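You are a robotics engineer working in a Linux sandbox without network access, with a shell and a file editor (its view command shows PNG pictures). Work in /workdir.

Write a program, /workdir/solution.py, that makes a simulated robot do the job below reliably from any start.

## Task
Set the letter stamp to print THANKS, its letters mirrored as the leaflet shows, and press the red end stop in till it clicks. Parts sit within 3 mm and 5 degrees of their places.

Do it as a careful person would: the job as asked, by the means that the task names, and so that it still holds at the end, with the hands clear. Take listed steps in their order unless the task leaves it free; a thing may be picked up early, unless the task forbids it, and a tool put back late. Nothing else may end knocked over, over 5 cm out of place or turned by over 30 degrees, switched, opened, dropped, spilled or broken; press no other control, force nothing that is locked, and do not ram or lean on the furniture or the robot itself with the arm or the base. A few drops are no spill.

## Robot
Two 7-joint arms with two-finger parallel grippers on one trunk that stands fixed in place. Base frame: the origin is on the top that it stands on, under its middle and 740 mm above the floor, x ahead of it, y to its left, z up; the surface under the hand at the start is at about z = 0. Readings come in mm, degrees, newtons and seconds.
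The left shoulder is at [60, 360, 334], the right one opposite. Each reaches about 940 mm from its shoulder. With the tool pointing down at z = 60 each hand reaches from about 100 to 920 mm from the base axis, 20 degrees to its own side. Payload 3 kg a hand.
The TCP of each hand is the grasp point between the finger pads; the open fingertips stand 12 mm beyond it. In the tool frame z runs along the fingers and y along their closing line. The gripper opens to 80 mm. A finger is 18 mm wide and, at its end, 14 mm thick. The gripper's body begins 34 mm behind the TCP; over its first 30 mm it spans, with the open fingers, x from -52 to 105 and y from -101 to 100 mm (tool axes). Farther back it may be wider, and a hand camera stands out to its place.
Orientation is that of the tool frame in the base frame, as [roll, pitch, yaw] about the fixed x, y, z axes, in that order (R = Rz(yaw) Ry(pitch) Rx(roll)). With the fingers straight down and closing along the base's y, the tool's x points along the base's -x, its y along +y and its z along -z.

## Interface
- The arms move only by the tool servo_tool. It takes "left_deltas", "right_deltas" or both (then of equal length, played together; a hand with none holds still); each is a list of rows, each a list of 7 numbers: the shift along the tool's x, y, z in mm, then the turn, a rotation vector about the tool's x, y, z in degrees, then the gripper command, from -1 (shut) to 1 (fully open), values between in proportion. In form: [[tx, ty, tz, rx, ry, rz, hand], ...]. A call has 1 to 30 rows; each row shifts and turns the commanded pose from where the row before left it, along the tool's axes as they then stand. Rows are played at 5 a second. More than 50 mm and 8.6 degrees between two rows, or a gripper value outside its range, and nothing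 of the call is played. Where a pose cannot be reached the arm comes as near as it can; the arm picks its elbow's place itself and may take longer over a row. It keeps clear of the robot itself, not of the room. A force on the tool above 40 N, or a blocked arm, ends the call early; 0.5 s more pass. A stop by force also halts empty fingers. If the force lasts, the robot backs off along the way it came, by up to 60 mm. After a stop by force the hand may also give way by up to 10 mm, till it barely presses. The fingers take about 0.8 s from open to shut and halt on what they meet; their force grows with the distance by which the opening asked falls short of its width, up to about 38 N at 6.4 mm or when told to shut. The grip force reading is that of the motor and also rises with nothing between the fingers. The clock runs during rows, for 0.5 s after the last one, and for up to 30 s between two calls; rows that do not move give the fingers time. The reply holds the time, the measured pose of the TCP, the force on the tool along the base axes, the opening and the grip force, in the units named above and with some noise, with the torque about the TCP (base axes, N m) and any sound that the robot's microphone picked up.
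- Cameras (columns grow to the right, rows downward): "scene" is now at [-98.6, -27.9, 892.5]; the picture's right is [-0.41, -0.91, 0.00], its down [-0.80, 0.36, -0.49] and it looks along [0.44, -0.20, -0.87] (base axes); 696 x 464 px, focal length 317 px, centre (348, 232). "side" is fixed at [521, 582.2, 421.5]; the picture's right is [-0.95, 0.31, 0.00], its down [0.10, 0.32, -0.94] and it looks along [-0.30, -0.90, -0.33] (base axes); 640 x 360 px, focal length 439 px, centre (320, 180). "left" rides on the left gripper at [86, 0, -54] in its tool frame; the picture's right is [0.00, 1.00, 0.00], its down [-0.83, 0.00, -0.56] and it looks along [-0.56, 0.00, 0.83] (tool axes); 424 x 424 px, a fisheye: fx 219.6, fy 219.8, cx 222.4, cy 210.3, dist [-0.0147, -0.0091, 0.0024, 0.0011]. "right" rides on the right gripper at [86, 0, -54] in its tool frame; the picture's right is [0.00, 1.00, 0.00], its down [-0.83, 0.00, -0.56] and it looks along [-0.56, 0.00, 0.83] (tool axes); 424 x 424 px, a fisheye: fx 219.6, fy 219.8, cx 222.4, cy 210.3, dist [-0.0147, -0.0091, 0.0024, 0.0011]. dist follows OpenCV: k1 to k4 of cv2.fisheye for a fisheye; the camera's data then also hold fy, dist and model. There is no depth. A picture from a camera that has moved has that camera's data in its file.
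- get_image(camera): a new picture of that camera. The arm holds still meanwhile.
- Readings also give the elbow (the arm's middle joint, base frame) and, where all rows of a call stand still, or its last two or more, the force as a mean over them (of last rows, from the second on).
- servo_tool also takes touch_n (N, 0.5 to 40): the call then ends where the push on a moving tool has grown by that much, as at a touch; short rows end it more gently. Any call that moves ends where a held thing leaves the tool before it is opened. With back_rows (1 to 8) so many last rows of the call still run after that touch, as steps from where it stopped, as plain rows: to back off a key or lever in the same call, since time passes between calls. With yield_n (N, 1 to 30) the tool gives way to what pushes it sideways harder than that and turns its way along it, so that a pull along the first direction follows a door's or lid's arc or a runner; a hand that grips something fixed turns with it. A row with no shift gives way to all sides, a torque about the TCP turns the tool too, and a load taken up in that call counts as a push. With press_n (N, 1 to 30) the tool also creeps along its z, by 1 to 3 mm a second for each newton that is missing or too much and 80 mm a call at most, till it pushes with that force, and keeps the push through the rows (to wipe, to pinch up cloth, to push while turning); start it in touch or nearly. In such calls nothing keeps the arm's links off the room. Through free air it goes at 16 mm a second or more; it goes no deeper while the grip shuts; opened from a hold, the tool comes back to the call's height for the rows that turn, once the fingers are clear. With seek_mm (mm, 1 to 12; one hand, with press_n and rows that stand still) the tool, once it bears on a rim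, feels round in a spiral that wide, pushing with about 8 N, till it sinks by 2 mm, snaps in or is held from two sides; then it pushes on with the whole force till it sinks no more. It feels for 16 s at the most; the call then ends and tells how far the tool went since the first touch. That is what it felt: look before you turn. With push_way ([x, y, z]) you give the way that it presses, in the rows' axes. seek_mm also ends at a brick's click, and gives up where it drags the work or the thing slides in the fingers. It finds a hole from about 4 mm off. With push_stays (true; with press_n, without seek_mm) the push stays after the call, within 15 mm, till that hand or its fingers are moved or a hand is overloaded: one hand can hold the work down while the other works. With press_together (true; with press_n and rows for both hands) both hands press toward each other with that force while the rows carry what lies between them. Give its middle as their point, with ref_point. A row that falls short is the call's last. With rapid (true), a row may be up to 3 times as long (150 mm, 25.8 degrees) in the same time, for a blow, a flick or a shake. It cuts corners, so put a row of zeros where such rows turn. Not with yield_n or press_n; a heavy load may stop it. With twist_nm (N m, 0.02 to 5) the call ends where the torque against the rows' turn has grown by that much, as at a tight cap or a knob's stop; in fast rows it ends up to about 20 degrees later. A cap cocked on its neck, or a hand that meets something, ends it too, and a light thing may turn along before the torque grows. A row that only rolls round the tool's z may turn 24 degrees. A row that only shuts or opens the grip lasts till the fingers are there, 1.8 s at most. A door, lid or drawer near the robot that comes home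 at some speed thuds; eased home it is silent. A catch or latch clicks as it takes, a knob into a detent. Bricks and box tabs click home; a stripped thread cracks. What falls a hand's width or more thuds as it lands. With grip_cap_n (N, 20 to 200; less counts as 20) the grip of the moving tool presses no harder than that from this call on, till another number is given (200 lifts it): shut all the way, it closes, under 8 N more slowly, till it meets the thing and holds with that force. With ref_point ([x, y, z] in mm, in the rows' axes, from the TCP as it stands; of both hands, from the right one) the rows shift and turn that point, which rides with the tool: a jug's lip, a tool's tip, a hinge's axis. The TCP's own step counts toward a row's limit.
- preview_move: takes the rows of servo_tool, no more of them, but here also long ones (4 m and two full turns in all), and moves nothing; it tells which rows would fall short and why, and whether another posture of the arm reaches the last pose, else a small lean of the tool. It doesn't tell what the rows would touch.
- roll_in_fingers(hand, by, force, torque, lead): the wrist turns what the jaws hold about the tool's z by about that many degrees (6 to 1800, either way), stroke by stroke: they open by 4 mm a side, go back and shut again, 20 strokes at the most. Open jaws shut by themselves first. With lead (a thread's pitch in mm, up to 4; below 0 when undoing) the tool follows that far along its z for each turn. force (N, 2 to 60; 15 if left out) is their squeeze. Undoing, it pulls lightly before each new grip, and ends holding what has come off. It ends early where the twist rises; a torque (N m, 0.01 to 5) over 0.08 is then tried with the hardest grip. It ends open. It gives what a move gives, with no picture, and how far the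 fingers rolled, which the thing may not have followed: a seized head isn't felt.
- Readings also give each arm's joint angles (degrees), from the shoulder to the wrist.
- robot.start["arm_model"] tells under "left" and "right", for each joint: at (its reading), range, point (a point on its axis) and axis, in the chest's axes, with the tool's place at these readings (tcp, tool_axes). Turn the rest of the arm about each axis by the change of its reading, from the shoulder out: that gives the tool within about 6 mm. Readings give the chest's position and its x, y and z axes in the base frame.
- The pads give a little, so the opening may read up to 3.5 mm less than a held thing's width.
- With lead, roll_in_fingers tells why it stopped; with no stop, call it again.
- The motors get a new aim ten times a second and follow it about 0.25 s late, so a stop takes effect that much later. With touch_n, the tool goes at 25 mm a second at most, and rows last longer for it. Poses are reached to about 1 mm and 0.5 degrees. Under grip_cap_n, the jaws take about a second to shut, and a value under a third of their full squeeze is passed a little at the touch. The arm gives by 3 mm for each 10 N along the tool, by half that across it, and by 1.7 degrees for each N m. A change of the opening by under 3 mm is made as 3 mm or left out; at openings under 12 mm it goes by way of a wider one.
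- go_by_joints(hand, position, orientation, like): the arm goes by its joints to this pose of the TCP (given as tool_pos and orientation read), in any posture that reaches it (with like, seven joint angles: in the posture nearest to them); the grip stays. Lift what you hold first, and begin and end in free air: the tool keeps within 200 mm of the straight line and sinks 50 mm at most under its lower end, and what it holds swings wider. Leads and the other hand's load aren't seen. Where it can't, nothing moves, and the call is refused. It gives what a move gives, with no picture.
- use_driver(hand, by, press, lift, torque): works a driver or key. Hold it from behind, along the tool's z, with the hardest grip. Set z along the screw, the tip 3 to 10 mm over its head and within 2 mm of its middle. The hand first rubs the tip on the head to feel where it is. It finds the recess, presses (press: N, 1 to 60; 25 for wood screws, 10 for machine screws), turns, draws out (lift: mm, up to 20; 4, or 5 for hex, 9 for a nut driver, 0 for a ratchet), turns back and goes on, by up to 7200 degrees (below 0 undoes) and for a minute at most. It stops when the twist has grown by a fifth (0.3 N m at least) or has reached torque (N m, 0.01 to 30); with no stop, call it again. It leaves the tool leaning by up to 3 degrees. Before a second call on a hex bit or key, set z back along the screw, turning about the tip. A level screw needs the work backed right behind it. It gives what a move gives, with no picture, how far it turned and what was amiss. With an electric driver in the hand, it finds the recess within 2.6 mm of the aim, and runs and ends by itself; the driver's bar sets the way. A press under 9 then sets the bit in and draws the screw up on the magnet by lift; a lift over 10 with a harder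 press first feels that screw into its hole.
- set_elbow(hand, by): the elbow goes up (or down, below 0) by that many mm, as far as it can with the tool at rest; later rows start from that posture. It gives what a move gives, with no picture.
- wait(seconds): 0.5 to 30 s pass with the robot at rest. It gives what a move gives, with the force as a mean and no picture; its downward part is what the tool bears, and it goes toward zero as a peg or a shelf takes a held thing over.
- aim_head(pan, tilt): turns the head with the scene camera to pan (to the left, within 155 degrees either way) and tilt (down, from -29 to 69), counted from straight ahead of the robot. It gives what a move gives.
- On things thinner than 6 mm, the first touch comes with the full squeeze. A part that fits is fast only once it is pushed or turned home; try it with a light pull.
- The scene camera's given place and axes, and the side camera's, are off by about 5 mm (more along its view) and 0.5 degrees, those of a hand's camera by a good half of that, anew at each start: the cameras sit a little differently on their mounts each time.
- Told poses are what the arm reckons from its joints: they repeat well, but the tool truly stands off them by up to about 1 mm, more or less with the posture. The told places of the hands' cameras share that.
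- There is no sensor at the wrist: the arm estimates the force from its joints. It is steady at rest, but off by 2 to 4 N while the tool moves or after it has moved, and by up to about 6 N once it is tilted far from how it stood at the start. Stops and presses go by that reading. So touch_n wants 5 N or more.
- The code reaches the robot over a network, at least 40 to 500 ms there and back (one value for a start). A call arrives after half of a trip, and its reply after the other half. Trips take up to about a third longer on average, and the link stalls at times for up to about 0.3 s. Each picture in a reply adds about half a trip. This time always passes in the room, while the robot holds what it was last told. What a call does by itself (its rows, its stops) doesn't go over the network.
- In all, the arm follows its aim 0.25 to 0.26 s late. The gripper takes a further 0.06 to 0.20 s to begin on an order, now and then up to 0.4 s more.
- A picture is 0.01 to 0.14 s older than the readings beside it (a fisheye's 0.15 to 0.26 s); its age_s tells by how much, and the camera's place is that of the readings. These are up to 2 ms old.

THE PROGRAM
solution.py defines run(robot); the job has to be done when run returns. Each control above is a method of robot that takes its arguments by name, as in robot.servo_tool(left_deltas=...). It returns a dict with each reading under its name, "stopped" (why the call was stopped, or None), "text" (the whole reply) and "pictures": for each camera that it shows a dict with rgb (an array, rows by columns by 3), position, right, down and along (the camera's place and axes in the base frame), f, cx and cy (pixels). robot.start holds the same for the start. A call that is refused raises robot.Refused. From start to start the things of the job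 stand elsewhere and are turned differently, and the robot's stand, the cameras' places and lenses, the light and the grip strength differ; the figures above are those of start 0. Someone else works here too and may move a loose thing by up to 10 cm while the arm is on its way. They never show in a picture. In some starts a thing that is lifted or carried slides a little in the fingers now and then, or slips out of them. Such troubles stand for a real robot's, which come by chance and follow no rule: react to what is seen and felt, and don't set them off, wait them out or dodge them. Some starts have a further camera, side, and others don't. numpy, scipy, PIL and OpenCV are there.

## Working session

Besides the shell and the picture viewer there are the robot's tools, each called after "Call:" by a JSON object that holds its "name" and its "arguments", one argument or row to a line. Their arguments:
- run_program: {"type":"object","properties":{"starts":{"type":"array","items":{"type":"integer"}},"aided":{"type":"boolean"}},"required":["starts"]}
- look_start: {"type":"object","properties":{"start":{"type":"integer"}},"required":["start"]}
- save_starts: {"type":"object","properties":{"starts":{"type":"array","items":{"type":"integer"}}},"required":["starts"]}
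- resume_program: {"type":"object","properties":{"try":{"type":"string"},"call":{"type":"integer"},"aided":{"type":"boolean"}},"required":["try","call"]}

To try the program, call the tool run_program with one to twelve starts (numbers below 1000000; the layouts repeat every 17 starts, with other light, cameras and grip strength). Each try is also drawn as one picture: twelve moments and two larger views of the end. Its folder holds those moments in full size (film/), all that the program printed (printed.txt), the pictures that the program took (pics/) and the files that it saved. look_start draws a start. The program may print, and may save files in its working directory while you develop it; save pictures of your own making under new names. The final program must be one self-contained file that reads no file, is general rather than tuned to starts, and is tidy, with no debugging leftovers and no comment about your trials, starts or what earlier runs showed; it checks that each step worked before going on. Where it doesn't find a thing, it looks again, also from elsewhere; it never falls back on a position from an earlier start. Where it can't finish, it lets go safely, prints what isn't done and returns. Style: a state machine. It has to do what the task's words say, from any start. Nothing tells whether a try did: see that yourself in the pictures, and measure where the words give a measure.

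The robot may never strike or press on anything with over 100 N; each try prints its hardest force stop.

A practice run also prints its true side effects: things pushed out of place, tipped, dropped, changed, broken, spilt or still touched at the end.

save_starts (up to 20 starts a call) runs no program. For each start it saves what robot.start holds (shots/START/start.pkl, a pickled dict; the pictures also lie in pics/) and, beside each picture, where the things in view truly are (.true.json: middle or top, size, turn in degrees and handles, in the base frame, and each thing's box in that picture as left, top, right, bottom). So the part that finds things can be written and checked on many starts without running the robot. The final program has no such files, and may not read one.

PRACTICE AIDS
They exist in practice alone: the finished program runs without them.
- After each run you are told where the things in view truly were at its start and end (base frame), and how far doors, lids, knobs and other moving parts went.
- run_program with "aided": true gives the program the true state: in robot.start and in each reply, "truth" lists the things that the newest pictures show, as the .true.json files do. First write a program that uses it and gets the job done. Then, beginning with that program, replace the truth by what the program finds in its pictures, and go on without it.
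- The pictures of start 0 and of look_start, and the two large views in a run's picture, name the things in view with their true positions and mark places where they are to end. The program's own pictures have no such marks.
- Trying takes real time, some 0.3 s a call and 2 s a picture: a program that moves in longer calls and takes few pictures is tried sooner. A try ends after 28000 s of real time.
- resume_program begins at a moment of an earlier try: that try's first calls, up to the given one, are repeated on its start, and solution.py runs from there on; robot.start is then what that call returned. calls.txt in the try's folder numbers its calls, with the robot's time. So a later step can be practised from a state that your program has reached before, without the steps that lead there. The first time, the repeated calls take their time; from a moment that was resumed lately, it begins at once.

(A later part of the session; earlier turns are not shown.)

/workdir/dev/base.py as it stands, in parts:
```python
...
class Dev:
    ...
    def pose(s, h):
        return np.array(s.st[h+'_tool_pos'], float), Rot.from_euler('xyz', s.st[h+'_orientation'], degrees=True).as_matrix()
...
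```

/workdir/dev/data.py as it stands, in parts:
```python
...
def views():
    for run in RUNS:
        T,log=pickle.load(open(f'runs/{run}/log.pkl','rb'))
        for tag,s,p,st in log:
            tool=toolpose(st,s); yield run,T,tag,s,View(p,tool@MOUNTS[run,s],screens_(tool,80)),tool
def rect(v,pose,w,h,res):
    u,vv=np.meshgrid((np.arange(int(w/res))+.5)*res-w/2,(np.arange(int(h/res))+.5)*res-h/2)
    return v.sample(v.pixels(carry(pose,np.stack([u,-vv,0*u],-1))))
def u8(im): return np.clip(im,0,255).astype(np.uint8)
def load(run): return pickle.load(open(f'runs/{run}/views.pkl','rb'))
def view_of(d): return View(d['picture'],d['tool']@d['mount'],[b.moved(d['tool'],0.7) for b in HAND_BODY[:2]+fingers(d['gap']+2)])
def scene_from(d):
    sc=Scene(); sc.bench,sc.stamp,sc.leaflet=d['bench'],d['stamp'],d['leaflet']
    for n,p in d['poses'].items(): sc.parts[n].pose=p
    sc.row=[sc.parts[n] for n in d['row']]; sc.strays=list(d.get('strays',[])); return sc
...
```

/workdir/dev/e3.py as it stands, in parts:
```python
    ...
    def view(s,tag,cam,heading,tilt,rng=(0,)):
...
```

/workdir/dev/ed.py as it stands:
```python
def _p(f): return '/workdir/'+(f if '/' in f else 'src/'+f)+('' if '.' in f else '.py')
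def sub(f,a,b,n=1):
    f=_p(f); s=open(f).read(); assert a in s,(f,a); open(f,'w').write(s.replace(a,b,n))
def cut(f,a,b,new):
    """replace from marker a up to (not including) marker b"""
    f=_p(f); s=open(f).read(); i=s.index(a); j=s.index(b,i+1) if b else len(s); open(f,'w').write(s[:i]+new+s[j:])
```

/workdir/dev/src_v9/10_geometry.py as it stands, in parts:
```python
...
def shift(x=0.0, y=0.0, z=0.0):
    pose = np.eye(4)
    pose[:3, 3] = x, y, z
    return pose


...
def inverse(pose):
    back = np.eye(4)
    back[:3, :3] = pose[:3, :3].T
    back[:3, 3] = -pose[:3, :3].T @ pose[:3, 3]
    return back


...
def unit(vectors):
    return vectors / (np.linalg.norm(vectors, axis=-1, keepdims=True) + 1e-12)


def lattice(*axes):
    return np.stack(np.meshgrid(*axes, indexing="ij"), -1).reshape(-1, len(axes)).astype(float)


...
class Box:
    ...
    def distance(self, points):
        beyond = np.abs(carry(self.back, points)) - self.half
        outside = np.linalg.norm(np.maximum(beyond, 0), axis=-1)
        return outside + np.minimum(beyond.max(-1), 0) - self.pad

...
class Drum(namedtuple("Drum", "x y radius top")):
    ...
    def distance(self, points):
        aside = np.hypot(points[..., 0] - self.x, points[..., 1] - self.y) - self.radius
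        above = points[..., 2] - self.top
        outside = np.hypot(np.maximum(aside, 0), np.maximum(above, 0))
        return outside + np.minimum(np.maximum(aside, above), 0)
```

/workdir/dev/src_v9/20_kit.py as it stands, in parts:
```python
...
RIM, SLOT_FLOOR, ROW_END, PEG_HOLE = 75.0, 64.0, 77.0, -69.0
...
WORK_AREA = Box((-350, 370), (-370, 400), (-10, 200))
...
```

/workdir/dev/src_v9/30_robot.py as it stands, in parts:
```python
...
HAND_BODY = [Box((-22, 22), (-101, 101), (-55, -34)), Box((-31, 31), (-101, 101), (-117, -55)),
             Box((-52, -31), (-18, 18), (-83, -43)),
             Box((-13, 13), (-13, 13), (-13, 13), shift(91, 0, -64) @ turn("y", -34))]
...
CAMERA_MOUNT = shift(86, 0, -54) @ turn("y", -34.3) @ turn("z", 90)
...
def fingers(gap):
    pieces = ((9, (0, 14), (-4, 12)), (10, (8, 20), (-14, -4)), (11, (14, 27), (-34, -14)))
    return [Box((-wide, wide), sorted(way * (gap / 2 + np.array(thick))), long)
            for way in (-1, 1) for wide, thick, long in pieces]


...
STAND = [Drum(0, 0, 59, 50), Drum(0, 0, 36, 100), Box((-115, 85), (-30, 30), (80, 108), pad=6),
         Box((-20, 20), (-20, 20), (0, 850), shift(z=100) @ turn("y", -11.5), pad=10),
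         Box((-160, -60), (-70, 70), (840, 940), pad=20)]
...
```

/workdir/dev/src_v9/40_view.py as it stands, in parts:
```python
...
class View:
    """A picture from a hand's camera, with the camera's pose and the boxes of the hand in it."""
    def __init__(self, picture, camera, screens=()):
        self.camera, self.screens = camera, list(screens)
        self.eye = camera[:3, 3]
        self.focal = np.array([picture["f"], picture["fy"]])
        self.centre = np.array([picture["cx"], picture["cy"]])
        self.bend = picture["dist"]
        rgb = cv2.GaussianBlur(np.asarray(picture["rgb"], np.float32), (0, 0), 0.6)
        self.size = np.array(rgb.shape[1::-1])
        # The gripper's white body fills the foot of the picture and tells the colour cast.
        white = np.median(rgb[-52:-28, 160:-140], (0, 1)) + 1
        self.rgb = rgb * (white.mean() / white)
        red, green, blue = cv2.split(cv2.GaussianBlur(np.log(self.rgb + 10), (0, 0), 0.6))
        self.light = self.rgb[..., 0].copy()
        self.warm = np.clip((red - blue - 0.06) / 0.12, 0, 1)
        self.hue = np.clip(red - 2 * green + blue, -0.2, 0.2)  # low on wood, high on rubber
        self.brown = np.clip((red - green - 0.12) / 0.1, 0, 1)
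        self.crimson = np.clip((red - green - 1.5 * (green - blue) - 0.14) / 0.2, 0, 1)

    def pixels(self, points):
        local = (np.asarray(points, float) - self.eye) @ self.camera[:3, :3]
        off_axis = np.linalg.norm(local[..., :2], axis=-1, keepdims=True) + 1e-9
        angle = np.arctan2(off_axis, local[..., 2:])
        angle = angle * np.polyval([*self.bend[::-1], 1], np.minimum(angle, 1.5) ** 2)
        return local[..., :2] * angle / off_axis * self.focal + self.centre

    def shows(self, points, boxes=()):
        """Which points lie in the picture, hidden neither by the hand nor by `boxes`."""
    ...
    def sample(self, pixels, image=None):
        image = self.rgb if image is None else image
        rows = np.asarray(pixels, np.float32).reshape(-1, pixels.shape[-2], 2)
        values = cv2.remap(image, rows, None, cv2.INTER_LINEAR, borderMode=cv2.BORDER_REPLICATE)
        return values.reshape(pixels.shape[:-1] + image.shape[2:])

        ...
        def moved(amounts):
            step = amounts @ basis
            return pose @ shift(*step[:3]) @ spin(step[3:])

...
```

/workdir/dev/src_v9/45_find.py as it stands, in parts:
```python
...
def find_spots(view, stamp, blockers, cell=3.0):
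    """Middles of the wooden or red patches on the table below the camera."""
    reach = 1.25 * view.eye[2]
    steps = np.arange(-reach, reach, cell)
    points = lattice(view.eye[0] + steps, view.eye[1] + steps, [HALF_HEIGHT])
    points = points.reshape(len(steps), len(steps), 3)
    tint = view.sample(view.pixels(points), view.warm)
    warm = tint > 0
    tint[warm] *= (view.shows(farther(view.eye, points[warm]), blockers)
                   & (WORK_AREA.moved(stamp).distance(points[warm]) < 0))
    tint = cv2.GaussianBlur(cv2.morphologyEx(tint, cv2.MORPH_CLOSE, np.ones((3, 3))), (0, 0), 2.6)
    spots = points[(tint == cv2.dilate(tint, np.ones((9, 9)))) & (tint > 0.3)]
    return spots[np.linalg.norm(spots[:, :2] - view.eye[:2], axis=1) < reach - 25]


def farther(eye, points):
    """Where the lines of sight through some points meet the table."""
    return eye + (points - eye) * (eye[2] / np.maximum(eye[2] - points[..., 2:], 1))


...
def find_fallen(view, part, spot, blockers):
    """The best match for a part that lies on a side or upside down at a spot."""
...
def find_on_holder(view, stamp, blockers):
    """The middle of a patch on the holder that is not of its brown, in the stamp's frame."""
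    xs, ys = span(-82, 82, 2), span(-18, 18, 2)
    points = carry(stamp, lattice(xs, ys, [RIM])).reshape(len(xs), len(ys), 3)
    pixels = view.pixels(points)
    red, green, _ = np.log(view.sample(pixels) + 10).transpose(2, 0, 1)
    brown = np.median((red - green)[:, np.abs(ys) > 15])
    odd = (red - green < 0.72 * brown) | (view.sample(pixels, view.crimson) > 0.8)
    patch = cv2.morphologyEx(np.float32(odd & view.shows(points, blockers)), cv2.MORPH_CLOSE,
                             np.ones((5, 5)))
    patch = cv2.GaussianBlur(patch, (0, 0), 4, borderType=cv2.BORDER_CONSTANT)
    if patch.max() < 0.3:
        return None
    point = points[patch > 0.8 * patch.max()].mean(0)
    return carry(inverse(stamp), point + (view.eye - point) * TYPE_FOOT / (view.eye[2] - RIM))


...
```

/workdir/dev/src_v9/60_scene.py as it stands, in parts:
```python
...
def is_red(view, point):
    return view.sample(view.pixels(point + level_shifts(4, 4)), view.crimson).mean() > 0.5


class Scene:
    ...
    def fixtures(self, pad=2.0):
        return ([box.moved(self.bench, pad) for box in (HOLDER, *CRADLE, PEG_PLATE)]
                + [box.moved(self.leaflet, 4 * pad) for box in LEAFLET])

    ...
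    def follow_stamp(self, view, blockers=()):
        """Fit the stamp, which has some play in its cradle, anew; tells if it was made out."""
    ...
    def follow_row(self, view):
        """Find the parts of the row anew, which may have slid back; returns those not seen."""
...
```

View /tmp/m636.png

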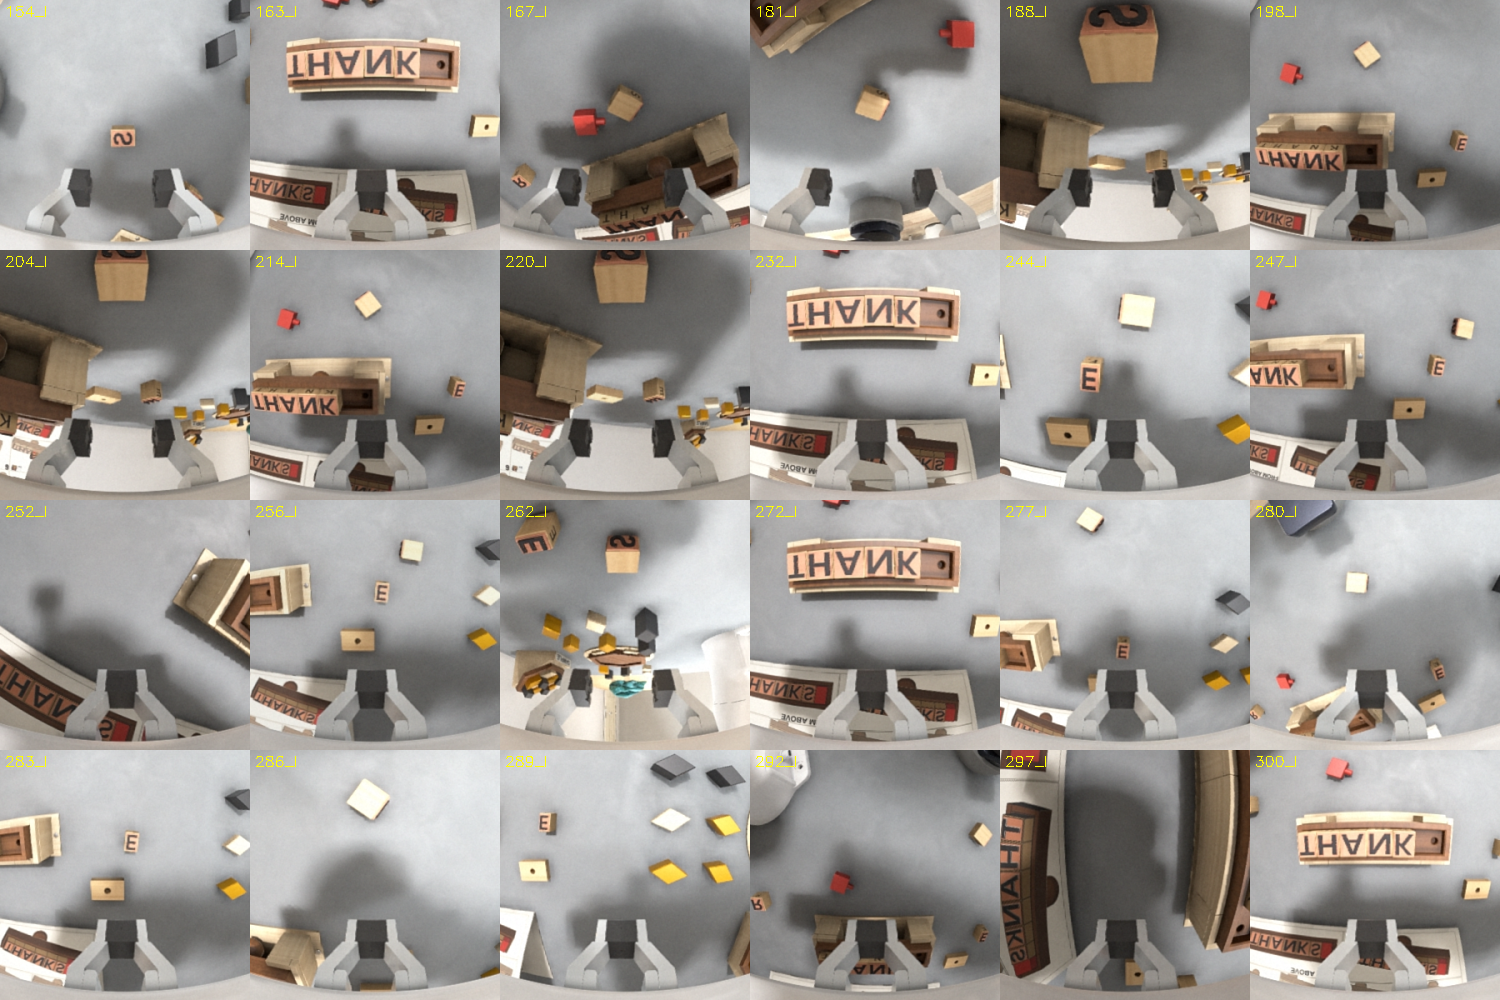

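```bash
cd /workdir; cat runs/026_start636/pics/286_left.json | tr -d ' \n' | cut -c1-500; echo; cat > dev/t46.py <<'E'
import glob,re,collections
stat=collections.defaultdict(lambda:[0,0]); runs=0
for f in sorted(glob.glob('runs/*/trace.txt')):
    L=open(f).read().split('\n')
    if not any('left the tool' in l for l in L): continue
    runs+=1; kind=None; seq=[]; first=True
    for l in L:
        m=re.match(r'  plan (.+?) (left|right) (stage|slot) tilt (-?\d+) .* up \[(.*?)\] -> .*\] (-?\d+)',l)
        if m:
            name,side,what,t0,up,t1=m.groups(); upz=float(up.split()[2])
            kind=('turn' if what=='stage' and abs(int(t0)-int(t1))>30 else 'stop' if name=='end stop' else what+('_fallen' if upz<.7 else '')); nm=name[0]
        if l.startswith('GRIP') and kind: seq.append([kind,nm,0])
        if 'fingers missed' in l and seq: seq.pop()
        if 'left the tool' in l and 'SETBACK' not in l and seq: seq[-1][2]=1
    seen=False
    for k,n,s in seq:
        if seen: stat[k][0]+=1; stat[k][1]+=s
        seen|=bool(s)
    print(f[5:-10],' '.join(n+k[0:3]*(k not in('slot','stop'))+'!'*s for k,n,s in seq)) if sum(s for *_,s in seq)>2 else None
print(runs,dict(stat))
E
python3 dev/t46.py
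```

```text
{"position":[156.9,-3.0,170.1],"right":[0.0016,1.0,0.002],"down":[0.9441,-0.0023,0.3297],"along":[0.3297,0.0013,-0.9441],"f":219.6,"cx":222.4,"cy":210.3,"fy":219.8,"dist":[-0.0147,-0.0091,0.0024,0.0011],"model":"fisheye","age_s":0.194}

011_start316 T Tsta! Tsta! Tsta Tsta Ttur T! Tsta! Tsta Ttur T H A! Asta Asta Asta! Atur! Asta Atur! Asta Asta Atur A N Ksta K! Ktur K Ssta S e e
017_start408 Tsta T H! Hsta Htur H Asta A Nsta! Nsta! Ntur N Ksta K S e
017_start409 T Hsta! Hsta! Hsta Htur! Htur Hsta Htur H A Nsta N Ksta! Ksta K S! Ssta Stur S e
018_start409 T Hsta H A! A Nsta N Ksta K S! Ssta Stur S! Stur S e
019_start503 T H! Hsta Hsta Htur H! Hsta Htur H A! Atur Atur A N Ksta K Ssta S e e
019_start510 Tsta T H Asta! Atur! Asta Atur A Nsta! N K S! S e
022_start554 T H A! Asta! Atur! Asta Atur A! A N Ksta K Ssta S e e
023_start571 T H! Hsta! Hsta Htur H A N! N Ksta K Ssta S e e e
027_start630 T Hsta Hsta! H A Nsta N Ksta! Ktur Ksta Ktur! Ksta Ksta Ktur K S e! e e
23 {'stage': [31, 5], 'slot': [82, 12], 'stop': [33, 1], 'stage_fallen': [32, 7], 'turn': [30, 6]}
```

```bash
cd /workdir; cat > dev/t47.py <<'E'
exec(open('dev/data.py').read())
import json
def pic(path):
    j=json.load(open(path+'.json')); j['rgb']=cv2.imread(path+'.png')[...,::-1]
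    T=np.eye(4); T[:3,:3]=np.array([j['right'],j['down'],j['along']]).T; T[:3,3]=j['position']
    tool=T@inverse(CAMERA_MOUNT)
    return View(j,T,[b.moved(tool,3) for b in HAND_BODY[:2]+fingers(2)])
if __name__=='__main__':
    d=load('027_start636')[-1]; sc=scene_from(d); sc.row=sc.row[:5]; sc.parts['S'].pose=None
    ims=[]
    for n in (244,247,256,277,280,286,292,303,306,311,316,319,322,325,328,331,336,339):
        v=pic(f'runs/026_start636/pics/{n}_left')
        spots=find_spots(v,sc.bench,sc.fixtures()); out=[]
        for s in spots:
            if is_red(v,s) or np.linalg.norm(s[:2]-(335,38))<20 or np.linalg.norm(s[:2]-(265,-377))<20: continue
            m=find_fallen(v,sc.parts['S'],s,sc.fixtures())
            out.append(f'{s[:2].round()} cos{unit(v.eye-s)[2]:.2f} d{np.linalg.norm(v.eye-s):.0f} {m.score:.2f} up{m.pose[:3,2].round(1)} rgb{v.sample(v.pixels(s[None]+(0,0,8)))[0].round()}')
        print(n,v.eye.round(),out)
E
python3 dev/t47.py
```

```text
244 [277.  66. 170.] []
247 [260. -54. 260.] ['[274.  71.] cos0.89 d278 0.92 up[-0.1 -1.   0. ] rgb[246. 237. 194.]', '[ 343. -337.] cos0.64 d385 0.60 up[-0.4  0.9  0. ] rgb[150. 150. 153.]']
256 [294.  26. 260.] ['[272.  65.] cos0.98 d252 0.95 up[-0.1 -1.   0. ] rgb[235. 233. 204.]']
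277 [208.  39. 259.] []
280 [134.  27. 261.] ['[ 282. -224.] cos0.65 d383 0.12 up[ 0. -0. -1.] rgb[203. 180. 150.]', '[375.  10.] cos0.72 d347 0.25 up[ 0.  0. -1.] rgb[108.  87.  60.]']
286 [157.  -3. 170.] ['[280. -81.] cos0.74 d215 0.21 up[-0.  0. -1.] rgb[109.  95.  77.]']
292 [ 123. -172.  260.] ['[143. -14.] cos0.84 d295 0.93 up[ 0. -0. -1.] rgb[243. 232. 194.]', '[ 281. -104.] cos0.82 d302 0.23 up[ 0. -0. -1.] rgb[100.  89.  75.]', '[374. -11.] cos0.64 d388 0.24 up[ 0. -0. -1.] rgb[88. 72. 51.]']
303 [453.  26. 260.] []
306 [ 412. -175.  260.] []
311 [604. 123. 260.] []
316 [ 291. -375.  260.] []
319 [ 411. -374.  259.] ['[ 360. -240.] cos0.86 d286 0.14 up[ 0.  0. -1.] rgb[78. 67. 52.]', '[ 360. -192.] cos0.79 d312 0.20 up[-0. -0. -1.] rgb[110.  97.  80.]']
322 [ 359. -240.  170.] []
325 [ 321. -455.  260.] []
328 [ 323. -174.  240.] []
331 [ 359. -240.  170.] []
336 [155. -17. 170.] ['[ 279. -109.] cos0.72 d221 0.21 up[-0. -0. -1.] rgb[106.  91.  73.]']
339 [208.  38. 220.] ['[152.  -0.] cos0.95 d219 0.91 up[0.5 0.9 0. ] rgb[247. 251. 231.]']
```

```bash
cd /workdir; cat > dev/t48.py <<'E'
__name__='x'; exec(open('dev/t47.py').read())
rows=[]
for n,p in ((244,(272,67)),(277,(150,-3)),(280,(150,-3)),(286,(150,-3)),(336,(150,-3)),(339,(150,-3))):
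    v=pic(f'runs/026_start636/pics/{n}_left'); raw=np.float32(cv2.imread(f'runs/026_start636/pics/{n}_left.png')[...,::-1])
    px=v.pixels(np.array([[*p,22.]])); white=np.median(raw[-52:-28,160:-140],(0,1))
    ring=v.pixels(np.array([[p[0]+35*np.cos(a),p[1]+35*np.sin(a),0] for a in np.arange(0,6.3,.5)]))
    print(n,'raw',v.sample(px,raw)[0].round(),'bal',v.sample(px)[0].round(),'white',white,'table',np.median(v.sample(ring,raw),0).round(),'hue',v.sample(px,v.hue),np.median(v.sample(ring,v.hue)).round(3))
    c,r=px[0].round().astype(int); cut_=lambda im:cv2.resize(im[r-40:r+40,c-40:c+40],(200,200),interpolation=cv2.INTER_NEAREST)
    g=lambda a:np.dstack([a]*3)
    rows.append(np.vstack([cut_(raw),cut_(g(v.warm*255)),cut_(g(128+v.hue*900))]))
cv2.imwrite('/tmp/x.png',u8(np.hstack(rows))[...,::-1])
E
python3 dev/t48.py
```

```text
244 raw [255. 255. 223.] bal [249. 254. 228.] white [208. 203. 198.] table [207. 207. 207.] hue [-0.13] 0.002
277 raw [254. 255. 231.] bal [246. 255. 239.] white [205. 198. 191.] table [207. 208. 210.] hue [-0.09] 0.004
280 raw [254. 254. 229.] bal [246. 254. 237.] white [223. 217. 210.] table [205. 205. 206.] hue [-0.09] -0.001
286 raw [255. 255. 249.] bal [247. 254. 256.] white [209. 203. 197.] table [217. 219. 218.] hue [-0.02] 0.001
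336 raw [254. 254. 235.] bal [247. 254. 242.] white [205. 199. 193.] table [198. 200. 201.] hue [-0.07] 0.002
339 raw [254. 254. 230.] bal [247. 254. 236.] white [200. 194. 188.] table [206. 206. 208.] hue [-0.1] 0.0
```

View /tmp/x.png

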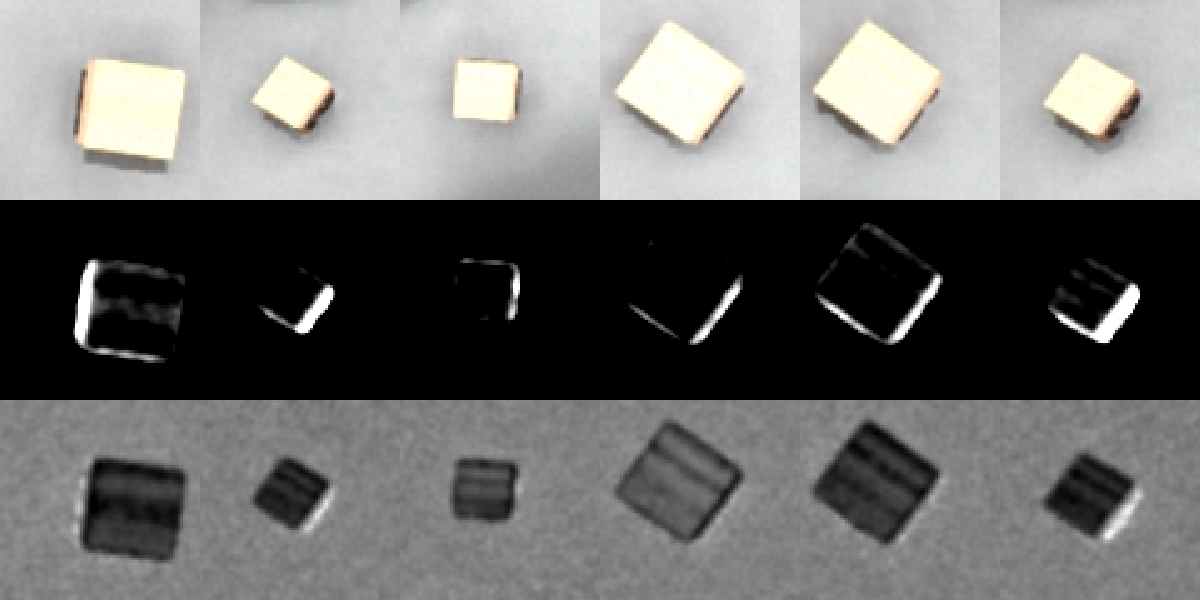

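```bash
cd /workdir; cat > /tmp/e4.py <<'E'
exec(open('/workdir/dev/ed.py').read())
sub('40_view','''        self.hue = np.clip(red - 2 * green + blue, -0.2, 0.2)  # low on wood, high on rubber
''','''        self.burnt = np.float32((rgb[..., :2] > (248, 240)).all(2))  # as bare wood in bright light
        # The hue is low on wood and high on rubber.
        self.hue = np.clip(red - 2 * green + blue, -0.2, 0.2 - 0.28 * self.burnt)
''')
sub('45_find','''    """Middles of the wooden or red patches on the table below the camera."""''','''    """Middles of the wooden, red or small burnt-out patches on the table below the camera."""''')
sub('45_find','''    tint = view.sample(view.pixels(points), view.warm)
    warm = tint > 0
''','''    tint, burnt = (view.sample(view.pixels(points), image) for image in (view.warm, view.burnt))
    _, patches, boxes, _ = cv2.connectedComponentsWithStats(np.uint8(burnt > 0.5))
    tint = np.maximum(tint, (boxes[:, 2:4].max(1) * cell < 50)[patches])
    warm = tint > 0
''')
E
python3 /tmp/e4.py; python3 dev/t47.py | cut -c1-200
cat > dev/t49.py <<'E'
exec(open('dev/data.py').read())
import os
new_spots=find_spots
ns=dict(globals()); src=open('dev/src_v9/45_find.py').read(); exec(src,ns); old_spots=ns['find_spots']
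runs=sorted(r.split('/')[1] for r in glob.glob('runs/*/views.pkl'))[int(sys.argv[1])::2]
total=0; crops=[]
for run in runs:
    try: V=load(run)
    except Exception: continue
    for i,d in enumerate(V):
        if d['leaflet'] is None or d['state'] not in ('survey','search','approach','set_down','review','check_spares'): continue
        v=view_of(d)
        if v.burnt.sum()<15: continue
        total+=1; sc=scene_from(d); fx=sc.fixtures()
        a,b=old_spots(v,sc.bench,fx),new_spots(v,sc.bench,fx)
        for s in b:
            if not any(np.linalg.norm(s-o)<12 for o in a):
                known=[n for e in V[max(0,i-1):i+3] for n,p in e['poses'].items() if p is not None and np.linalg.norm(p[:2,3]-s[:2])<20]
                print(run,i,d['state'],s[:2].round(),set(known),flush=True)
                c,r=v.pixels(s[None])[0].round().astype(int); im=cv2.copyMakeBorder(np.asarray(d['picture']['rgb']),50,50,50,50,0)
                crops.append(cv2.resize(im[r:r+100,c:c+100],(120,120)))
        for o in a:
            if not any(np.linalg.norm(s-o)<12 for s in b): print(run,i,'LOST',o[:2].round())
print(len(runs),total); pickle.dump(crops,open(f'/tmp/crops{sys.argv[1]}.pkl','wb'))
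E
(python3 dev/t49.py 0 > /tmp/a.txt 2>&1 & python3 dev/t49.py 1 > /tmp/b.txt 2>&1; wait); wc -l /tmp/a.txt /tmp/b.txt; head -30 /tmp/a.txt; head -30 /tmp/b.txt
```

```text
244 [277.  66. 170.] ['[275.  76.] cos1.00 d158 0.91 up[-0.1 -1.   0. ] rgb[249. 255. 230.]']
247 [260. -54. 260.] ['[274.  71.] cos0.89 d278 0.92 up[-0.1 -1.   0. ] rgb[246. 237. 194.]', '[ 343. -337.] cos0.64 d385 0.60 up[-0.4  0.9  0. ] rgb[150. 150. 153.]']
256 [294.  26. 260.] ['[272.  65.] cos0.98 d252 0.95 up[-0.1 -1.   0. ] rgb[235. 233. 204.]']
277 [208.  39. 259.] ['[145.  -7.] cos0.95 d259 0.92 up[0.6 0.8 0. ] rgb[246. 255. 239.]']
280 [134.  27. 261.] ['[144.  -8.] cos0.99 d252 0.89 up[0.5 0.9 0. ] rgb[247. 254. 244.]', '[ 282. -224.] cos0.65 d383 0.12 up[ 0. -0. -1.] rgb[203. 180. 150.]', '[375.  10.] cos0.72 d347 0.25 up[ 0. 
286 [157.  -3. 170.] ['[145.  -9.] cos1.00 d159 0.87 up[0.6 0.8 0. ] rgb[248. 255. 258.]', '[280. -81.] cos0.74 d215 0.21 up[-0.  0. -1.] rgb[109.  95.  77.]']
292 [ 123. -172.  260.] ['[143. -14.] cos0.84 d295 0.93 up[ 0. -0. -1.] rgb[243. 232. 194.]', '[ 281. -104.] cos0.82 d302 0.23 up[ 0. -0. -1.] rgb[100.  89.  75.]', '[374. -11.] cos0.64 d388 0.24 up[ 
303 [453.  26. 260.] []
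306 [ 412. -175.  260.] []
311 [604. 123. 260.] []
316 [ 291. -375.  260.] []
319 [ 411. -374.  259.] ['[ 360. -240.] cos0.86 d286 0.14 up[ 0.  0. -1.] rgb[78. 67. 52.]', '[ 360. -192.] cos0.79 d312 0.20 up[-0. -0. -1.] rgb[110.  97.  80.]']
322 [ 359. -240.  170.] []
325 [ 321. -455.  260.] []
328 [ 323. -174.  240.] []
331 [ 359. -240.  170.] []
336 [155. -17. 170.] ['[144.  -7.] cos1.00 d159 0.90 up[0.6 0.8 0. ] rgb[248. 254. 240.]', '[ 279. -109.] cos0.72 d221 0.21 up[-0. -0. -1.] rgb[106.  91.  73.]']
339 [208.  38. 220.] ['[146.  -6.] cos0.94 d221 0.91 up[0.5 0.9 0. ] rgb[247. 254. 236.]']
  34 /tmp/a.txt
  37 /tmp/b.txt
  71 total
007_start103 20 approach [ -61. -299.] set()
007_start103 23 approach [ -60. -299.] set()
007_start103 26 approach [ -58. -298.] set()
007_start103 27 approach [ -61. -300.] set()
007_start103 28 approach [ -60. -299.] set()
007_start103 30 approach [ -61. -299.] set()
007_start103 31 approach [ -61. -299.] set()
007_start103 33 approach [ -54. -295.] set()
007_start103 34 approach [ -61. -298.] set()
010_start203 4 survey [  65. -276.] set()
011_start300 12 approach [  65. -275.] set()
011_start302 3 survey [ 242. -250.] set()
011_start302 20 approach [ 198. -276.] set()
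011_start302 22 approach [ 232. -382.] set()
011_start316 5 approach [  25. -440.] set()
011_start316 5 approach [  58. -446.] set()
011_start316 94 approach [  63. -446.] set()
016_start319 26 approach [  64. -280.] set()
016_start324 2 survey [  63. -278.] set()
016_start324 19 set_down [   9. -282.] set()
017_start403 4 survey [  66. -277.] set()
017_start405 4 survey [  67. -278.] set()
017_start407 5 approach [ -43. -278.] set()
017_start407 32 search [  54. -277.] set()
017_start409 36 set_down [  14. -282.] set()
019_start509 4 survey [  63. -277.] set()
019_start509 5 approach [  65. -277.] set()
022_start513 4 survey [  62. -275.] set()
022_start520 2 survey [ -37. -291.] set()
022_start562 4 survey [  13. -249.] set()
010_start200 227 LOST [ 371. -304.]
010_start204 4 survey [  66. -277.] set()
010_start210 37 search [  13. -351.] set()
010_start210 37 search [  61. -273.] set()
010_start210 53 search [  61. -272.] set()
010_start210 139 search [  60. -274.] set()
011_start210 35 search [  66. -274.] set()
016_start316 5 approach [  24. -439.] set()
016_start316 5 approach [  57. -448.] set()
017_start402 4 survey [  65. -278.] set()
017_start404 23 approach [ -39. -292.] set()
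017_start406 4 survey [  66. -277.] set()
017_start406 26 set_down [  60. -273.] set()
017_start410 4 survey [  66. -276.] set()
018_start409 35 approach [  67. -281.] set()
019_start500 5 approach [ 143. -105.] set()
019_start500 30 set_down [  92. -132.] set()
019_start502 4 survey [  66. -277.] set()
019_start504 3 survey [292.  77.] set()
019_start504 7 approach [107.  95.] set()
019_start504 21 approach [213. -82.] set()
019_start506 6 set_down [162. -74.] set()
019_start506 6 set_down [192.  13.] set()
019_start506 22 set_down [  70. -120.] set()
019_start506 22 set_down [ 88. -93.] set()
019_start506 22 set_down [109. -30.] set()
019_start506 30 set_down [205. -87.] set()
019_start508 4 survey [  67. -280.] set()
020_start507 8 approach [140. -13.] set()
022_start516 4 survey [  67. -275.] set()
```

```bash
cd /workdir; cat > /tmp/m.py <<'E'
import pickle,cv2,numpy as np
c=pickle.load(open('/tmp/crops0.pkl','rb'))+pickle.load(open('/tmp/crops1.pkl','rb'))
c=[cv2.circle(cv2.resize(x,(100,100)),(50,50),14,(255,0,0),1) for x in c]
if c:
    c+= [c[0]*0]*(-len(c)%12)
    cv2.imwrite('/tmp/x.png',np.vstack([np.hstack(c[i:i+12]) for i in range(0,len(c),12)])[...,::-1])
E
python3 /tmp/m.py; tail -4 /tmp/a.txt; tail -7 /tmp/b.txt
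```

```text
023_start503 31 approach [  61. -447.] set()
025_start333 30 approach [  60. -445.] set()
027_start636 4 survey [  62. -276.] set()
45 599
023_start571 17 search [ 208. -735.] set()
023_start571 48 set_down [  26. -441.] set()
023_start571 48 set_down [  59. -447.] set()
025_start0 25 review [ 229. -118.] set()
025_start0 25 review [229.  -4.] set()
027_start630 18 approach [  60. -273.] set()
44 1001
```

View /tmp/x.png

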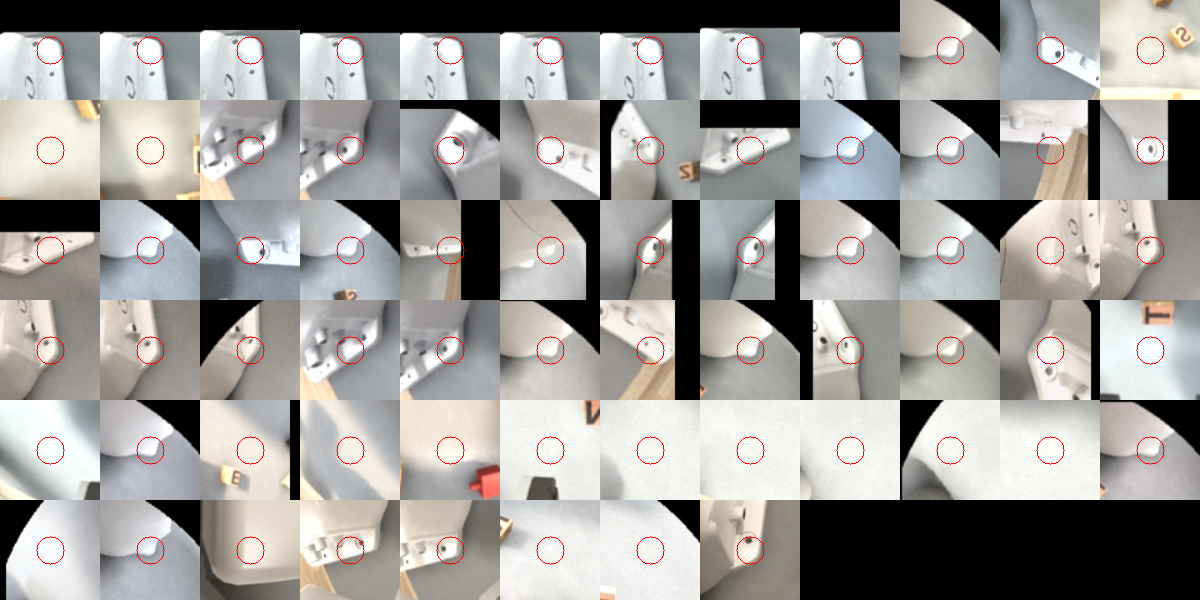

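```bash
cd /workdir; cp dev/src_v9/40_view.py dev/src_v9/45_find.py src/; cat > /tmp/e5.py <<'E'
exec(open('/workdir/dev/ed.py').read())
sub('40_view','''        self.warm = np.clip((red - blue - 0.06) / 0.12, 0, 1)
''','''        self.burnt = np.float32((rgb[..., :2] > (248, 240)).all(2))
        self.warm = np.clip((red - blue - 0.06) / 0.12, 0, 1)
''')
sub('45_find','''    """Middles of the wooden or red patches on the table below the camera."""''','''    """Middles of the wooden or red patches on the table below the camera.

    In bright light bare wood burns out to white; it is then told by standing out from the table.
    """''')
sub('45_find','''    tint = view.sample(view.pixels(points), view.warm)
    warm = tint > 0
    tint[warm] *= (view.shows(farther(view.eye, points[warm]), blockers)
                   & (WORK_AREA.moved(stamp).distance(points[warm]) < 0))
''','''    pixels = view.pixels(points)
    standing_out = cv2.morphologyEx(view.sample(pixels, view.light), cv2.MORPH_TOPHAT,
                                    np.ones((15, 15))) > 20
    tint = np.maximum(view.sample(pixels, view.warm), view.sample(pixels, view.burnt) * standing_out)
    warm = tint > 0
    tint[warm] *= (view.shows(farther(view.eye, points[warm]), blockers)
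                   & (WORK_AREA.moved(stamp).distance(points[warm]) < 0)
                   & (np.min([solid.distance(points[warm]) for solid in STAND], 0) > 0))
''')
E
python3 /tmp/e5.py; python3 dev/t47.py | grep -E "^(244|247|256|277|280|286|336|339)" | cut -c1-110
(python3 dev/t49.py 0 > /tmp/a.txt 2>&1 & python3 dev/t49.py 1 > /tmp/b.txt 2>&1; wait); cat /tmp/a.txt /tmp/b.txt | grep -v LOST | head -30;  cat /tmp/a.txt /tmp/b.txt | grep LOST | wc -l; cat /tmp/a.txt /tmp/b.txt | grep LOST | head -30
```

```text
244 [277.  66. 170.] ['[275.  76.] cos1.00 d158 0.90 up[-0.1 -1.   0. ] rgb[249. 255. 230.]']
247 [260. -54. 260.] ['[274.  71.] cos0.89 d278 0.92 up[-0.1 -1.   0. ] rgb[246. 237. 194.]', '[ 343. -337.] c
256 [294.  26. 260.] ['[272.  65.] cos0.98 d252 0.95 up[-0.1 -1.   0. ] rgb[235. 233. 204.]']
277 [208.  39. 259.] ['[145.  -7.] cos0.95 d259 0.92 up[0.6 0.8 0. ] rgb[246. 255. 239.]']
280 [134.  27. 261.] ['[144.  -8.] cos0.99 d252 0.83 up[0.5 0.9 0. ] rgb[247. 254. 244.]', '[ 282. -221.] cos0
286 [157.  -3. 170.] ['[145.  -9.] cos1.00 d159 0.60 up[ 0.  0. -1.] rgb[248. 255. 258.]', '[280. -81.] cos0.7
336 [155. -17. 170.] ['[144.  -7.] cos1.00 d159 0.89 up[0.6 0.8 0. ] rgb[248. 254. 240.]', '[ 279. -109.] cos0
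339 [208.  38. 220.] ['[146.  -6.] cos0.94 d221 0.91 up[0.5 0.9 0. ] rgb[247. 254. 236.]']
011_start302 2 survey [ 287. -249.] set()
011_start302 3 survey [ 260. -193.] set()
011_start302 18 approach [ 123. -469.] set()
011_start302 18 approach [ 234. -382.] set()
011_start302 18 approach [ 240. -178.] set()
011_start302 22 approach [ 160. -454.] set()
011_start302 22 approach [ 232. -382.] set()
011_start302 22 approach [ 238. -184.] set()
011_start302 24 approach [ 123. -469.] set()
011_start302 24 approach [ 159. -280.] set()
011_start302 24 approach [ 228. -379.] set()
011_start302 24 approach [ 240. -181.] set()
011_start302 26 approach [ 123. -470.] set()
011_start302 26 approach [ 162. -272.] set()
011_start302 26 approach [ 231. -380.] set()
011_start302 26 approach [ 243. -176.] set()
022_start515 27 approach [166.  13.] set()
022_start562 4 survey [  13. -249.] set()
45 599
011_start307 4 survey [   9. -248.] set()
019_start500 30 set_down [ 194. -282.] set()
019_start504 21 approach [99. 23.] set()
019_start504 21 approach [111.  53.] set()
020_start507 32 approach [157. 136.] set()
022_start512 4 survey [ 167. -423.] set()
022_start514 30 approach [ 287. -422.] set()
023_start571 17 search [ 208. -732.] set()
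025_start0 38 search [ 257. -158.] set()
44 1001
49
007_start103 19 LOST [ 14. -26.]
007_start103 20 LOST [ 14. -38.]
007_start103 21 LOST [ 14. -35.]
007_start103 22 LOST [ 20. -35.]
007_start103 23 LOST [ 12. -29.]
007_start103 25 LOST [ 17. -35.]
007_start103 26 LOST [ 14. -28.]
007_start103 27 LOST [ 14. -33.]
007_start103 28 LOST [ 15. -32.]
007_start103 30 LOST [ 14. -35.]
007_start103 31 LOST [ 14. -35.]
007_start103 33 LOST [ 15. -37.]
007_start103 34 LOST [ 14. -37.]
010_start205 3 LOST [ 128. -336.]
010_start205 25 LOST [44. -0.]
011_start302 3 LOST [ 128. -376.]
011_start302 4 LOST [  82. -419.]
011_start302 4 LOST [ 100. -407.]
011_start302 18 LOST [ 117. -442.]
011_start302 18 LOST [ 126. -361.]
011_start302 18 LOST [ 141. -391.]
011_start302 18 LOST [ 159. -322.]
011_start302 20 LOST [ 132. -387.]
011_start302 22 LOST [ 118. -445.]
011_start302 22 LOST [ 124. -361.]
011_start302 22 LOST [ 139. -391.]
011_start302 22 LOST [ 148. -439.]
011_start302 22 LOST [ 160. -322.]
011_start302 24 LOST [ 117. -445.]
011_start302 24 LOST [ 126. -361.]
```

```bash
cd /workdir; cat > dev/t50.py <<'E'
__name__='x'; exec(open('dev/t47.py').read())
def stats(v,s):
    steps=np.arange(-60,61,3.); P=lattice(s[0]+steps,s[1]+steps,[12]).reshape(41,41,3); px=v.pixels(P)
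    top=cv2.morphologyEx(v.sample(px,v.light),cv2.MORPH_TOPHAT,np.ones((15,15)))[18:23,18:23]
    return f'top {np.median(top):.0f} hue {np.median(v.sample(px,v.hue)[18:23,18:23]):.3f} burnt {v.sample(px,v.burnt)[18:23,18:23].mean():.2f} warm {v.sample(px,v.warm)[18:23,18:23].mean():.2f}'
for n,p in ((244,(275,76)),(277,(145,-7)),(280,(145,-7)),(286,(145,-7)),(336,(145,-7)),(339,(145,-7))):
    print('true',n,stats(pic(f'runs/026_start636/pics/{n}_left'),p))
import re
cache={}
for l in (open('/tmp/a.txt').read()+open('/tmp/b.txt').read()).split('\n'):
    m=re.match(r'(\S+) (\d+) (\w+) \[ *(\S+) +(\S+) *\]',l)
    if m and m[3]!='LOST':
        if m[1] not in cache: cache[m[1]]=load(m[1])
        print(m[1],m[2],stats(view_of(cache[m[1]][int(m[2])]),(float(m[4]),float(m[5]))))
E
python3 dev/t50.py; python3 /tmp/m.py
```

```text
true 244 top 69 hue -0.088 burnt 1.00 warm 0.04
true 277 top 69 hue -0.101 burnt 0.99 warm 0.02
true 280 top 66 hue -0.068 burnt 1.00 warm 0.00
true 286 top 63 hue -0.034 burnt 1.00 warm 0.00
true 336 top 69 hue -0.081 burnt 1.00 warm 0.00
true 339 top 69 hue -0.109 burnt 0.98 warm 0.04
011_start302 2 top 9 hue -0.047 burnt 0.20 warm 0.23
011_start302 3 top 28 hue -0.041 burnt 0.63 warm 0.02
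011_start302 18 top 1 hue -0.066 burnt 0.00 warm 0.58
011_start302 18 top 29 hue -0.047 burnt 1.00 warm 0.14
011_start302 18 top 36 hue -0.045 burnt 0.92 warm 0.01
011_start302 22 top 0 hue -0.057 burnt 0.00 warm 0.52
011_start302 22 top 31 hue -0.037 burnt 1.00 warm 0.08
011_start302 22 top 37 hue -0.033 burnt 0.70 warm 0.19
011_start302 24 top 1 hue -0.065 burnt 0.00 warm 0.59
011_start302 24 top 23 hue -0.047 burnt 0.91 warm 0.07
011_start302 24 top 22 hue -0.040 burnt 1.00 warm 0.00
011_start302 24 top 29 hue -0.028 burnt 1.00 warm 0.04
011_start302 26 top 2 hue -0.064 burnt 0.00 warm 0.58
011_start302 26 top 25 hue -0.044 burnt 0.84 warm 0.05
011_start302 26 top 31 hue -0.049 burnt 1.00 warm 0.11
011_start302 26 top 36 hue -0.045 burnt 1.00 warm 0.00
022_start515 27 top 29 hue 0.027 burnt 0.97 warm 0.00
022_start562 4 top 48 hue 0.012 burnt 0.79 warm 0.00
011_start307 4 top 57 hue -0.002 burnt 0.57 warm 0.00
019_start500 30 top 21 hue 0.030 burnt 0.99 warm 0.00
019_start504 21 top 58 hue -0.023 burnt 1.00 warm 0.00
019_start504 21 top 50 hue -0.021 burnt 0.98 warm 0.00
020_start507 32 top 25 hue -0.002 burnt 0.87 warm 0.00
022_start512 4 top 2 hue -0.047 burnt 0.00 warm 0.66
022_start514 30 top 124 hue -0.036 burnt 0.37 warm 0.59
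023_start571 17 top 22 hue 0.006 burnt 0.99 warm 0.00
025_start0 38 top 46 hue -0.003 burnt 1.00 warm 0.00
```

```bash
cd /workdir; cp dev/src_v9/40_view.py dev/src_v9/45_find.py src/; cat > /tmp/e5.py <<'E'
exec(open('/workdir/dev/ed.py').read())
sub('45_find','''    """Middles of the wooden or red patches on the table below the camera."""''','''    """Middles of the wooden or red patches on the table below the camera.

    In bright light bare wood burns out to a pale yellow; it is then told by outshining the table.
    """''')
sub('45_find','''    tint = view.sample(view.pixels(points), view.warm)
    warm = tint > 0
''','''    pixels = view.pixels(points)
    tint, light, hue = (view.sample(pixels, image) for image in (view.warm, view.light, view.hue))
    shine = cv2.morphologyEx(light, cv2.MORPH_TOPHAT, np.ones((15, 15)))
    tint[(light > 230) & (shine > 40) & (hue < -0.025)] = 1
    warm = tint > 0
''')
E
python3 /tmp/e5.py; sed -i 's/if v.burnt.sum()<15: continue/if (v.light>230).sum()<15: continue/' dev/t49.py; python3 dev/t47.py | grep -E "^(244|247|256|277|280|286|336|339)" | cut -c1-110
(python3 dev/t49.py 0 > /tmp/a.txt 2>&1 & python3 dev/t49.py 1 > /tmp/b.txt 2>&1; wait); cat /tmp/a.txt /tmp/b.txt | head -40; python3 /tmp/m.py
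```

```text
244 [277.  66. 170.] ['[275.  76.] cos1.00 d158 0.90 up[-0.1 -1.   0. ] rgb[249. 255. 230.]']
247 [260. -54. 260.] ['[274.  71.] cos0.89 d278 0.92 up[-0.1 -1.   0. ] rgb[246. 237. 194.]', '[ 343. -337.] c
256 [294.  26. 260.] ['[272.  74.] cos0.98 d253 0.95 up[-0.1 -1.   0. ] rgb[232. 234. 207.]']
277 [208.  39. 259.] ['[145.  -7.] cos0.95 d259 0.92 up[0.6 0.8 0. ] rgb[246. 255. 239.]']
280 [134.  27. 261.] ['[144.  -8.] cos0.99 d252 0.83 up[0.5 0.9 0. ] rgb[247. 254. 244.]', '[ 282. -221.] cos0
286 [157.  -3. 170.] ['[145.  -9.] cos1.00 d159 0.60 up[ 0.  0. -1.] rgb[248. 255. 258.]', '[280. -81.] cos0.7
336 [155. -17. 170.] ['[144.  -7.] cos1.00 d159 0.89 up[0.6 0.8 0. ] rgb[248. 254. 240.]', '[ 279. -109.] cos0
339 [208.  38. 220.] ['[146.  -6.] cos0.94 d221 0.91 up[0.5 0.9 0. ] rgb[247. 254. 236.]']
007_start103 19 approach [-13. -44.] set()
007_start103 20 approach [ -7. -41.] set()
007_start103 20 LOST [ 14. -38.]
007_start103 23 approach [ -9. -41.] set()
007_start103 23 LOST [ 12. -29.]
007_start103 25 approach [-10. -38.] set()
007_start103 26 approach [-13. -43.] set()
007_start103 26 LOST [ 14. -28.]
007_start103 27 approach [-10. -45.] set()
007_start103 27 LOST [ 14. -33.]
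007_start103 28 approach [ -6. -44.] set()
007_start103 28 LOST [ 15. -32.]
007_start103 31 approach [-10. -38.] set()
007_start103 33 approach [-12. -43.] set()
007_start103 33 LOST [ 15. -37.]
007_start103 34 approach [  2. -31.] set()
007_start103 34 LOST [ 14. -37.]
011_start302 3 survey [ 110. -397.] set()
011_start302 3 LOST [ 128. -376.]
011_start302 18 approach [ 120. -385.] set()
011_start302 18 LOST [ 126. -361.]
011_start302 18 LOST [ 141. -391.]
011_start302 22 approach [ 121. -385.] set()
011_start302 22 LOST [ 124. -361.]
011_start302 22 LOST [ 139. -391.]
011_start302 24 approach [ 120. -385.] set()
011_start302 24 LOST [ 126. -361.]
011_start302 24 LOST [ 141. -394.]
011_start302 26 approach [ 120. -389.] set()
011_start302 26 LOST [ 126. -362.]
011_start302 26 LOST [ 141. -392.]
011_start316 2 survey [  25. -278.] set()
016_start319 26 approach [ -23. -328.] set()
016_start319 26 approach [  -5. -292.] set()
016_start319 26 approach [  31. -283.] set()
016_start319 26 approach [  61. -283.] set()
019_start509 5 approach [  14. -286.] set()
019_start509 9 set_down [  26. -281.] set()
022_start554 2 survey [ -30. -291.] set()
025_start333 2 survey [  29. -281.] set()
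```

```bash
cd /workdir; cat > dev/t51.py <<'E'
exec(open('dev/data.py').read())
ims=[]
for f in sorted(glob.glob('runs/0[12]*/views.pkl')):
    run=f.split('/')[1]
    if int(run[:3])<16: continue
    V=load(run)
    for i,d in enumerate(V):
        if d['state']!='review': continue
        sc=scene_from(d); v=view_of(d)
        if not sc.follow_stamp(v): continue
        un=sc.follow_row(v)
        known=[p.bounds.moved(p.pose,2.0) for p in sc.parts.values() if p.pose is not None]
        pt=find_on_holder(v,sc.stamp,known)
        if pt is not None:
            print(run,i,pt.round(),d['row'])
            im=u8(rect(v,sc.stamp@shift(z=RIM),190,60,0.4)).copy(); cv2.putText(im,f'{run} {i}',(4,14),0,.45,(255,255,0),1); ims.append(im)
ims+=[ims[0]*0]*(len(ims)%2)
cv2.imwrite('/tmp/x.png',np.vstack([np.hstack(ims[i:i+2]) for i in range(0,len(ims),2)])[...,::-1])
E
python3 dev/t51.py
```

```text
017_start408 30 [-21. -12.  90.] ['T', 'H', 'A']
017_start408 32 [-27. -13.  90.] ['T', 'H', 'A']
019_start500 20 [-27.   1.  90.] ['T', 'H', 'A', 'N']
019_start503 9 [-55.   8.  90.] ['T']
019_start510 14 [-22. -13.  90.] ['T', 'H']
019_start510 26 [-20. -12.  90.] ['T', 'H', 'A']
019_start511 13 [-22. -12.  90.] ['T']
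023_start503 20 [-42.   8.  90.] ['T', 'H', 'A', 'N']
024_start588 25 [-62.  10.  90.] ['T', 'H', 'A', 'N', 'K']
025_start0 11 [43. -6. 90.] ['T']
025_start0 25 [-4.  2. 90.] ['T', 'H', 'A']
025_start333 9 [38. -5. 90.] ['T']
027_start630 11 [-26. -12.  90.] ['T']
027_start630 24 [-34. -12.  90.] ['T', 'H', 'A', 'N']
027_start630 33 [-33. -12.  90.] ['T', 'H', 'A', 'N']
```

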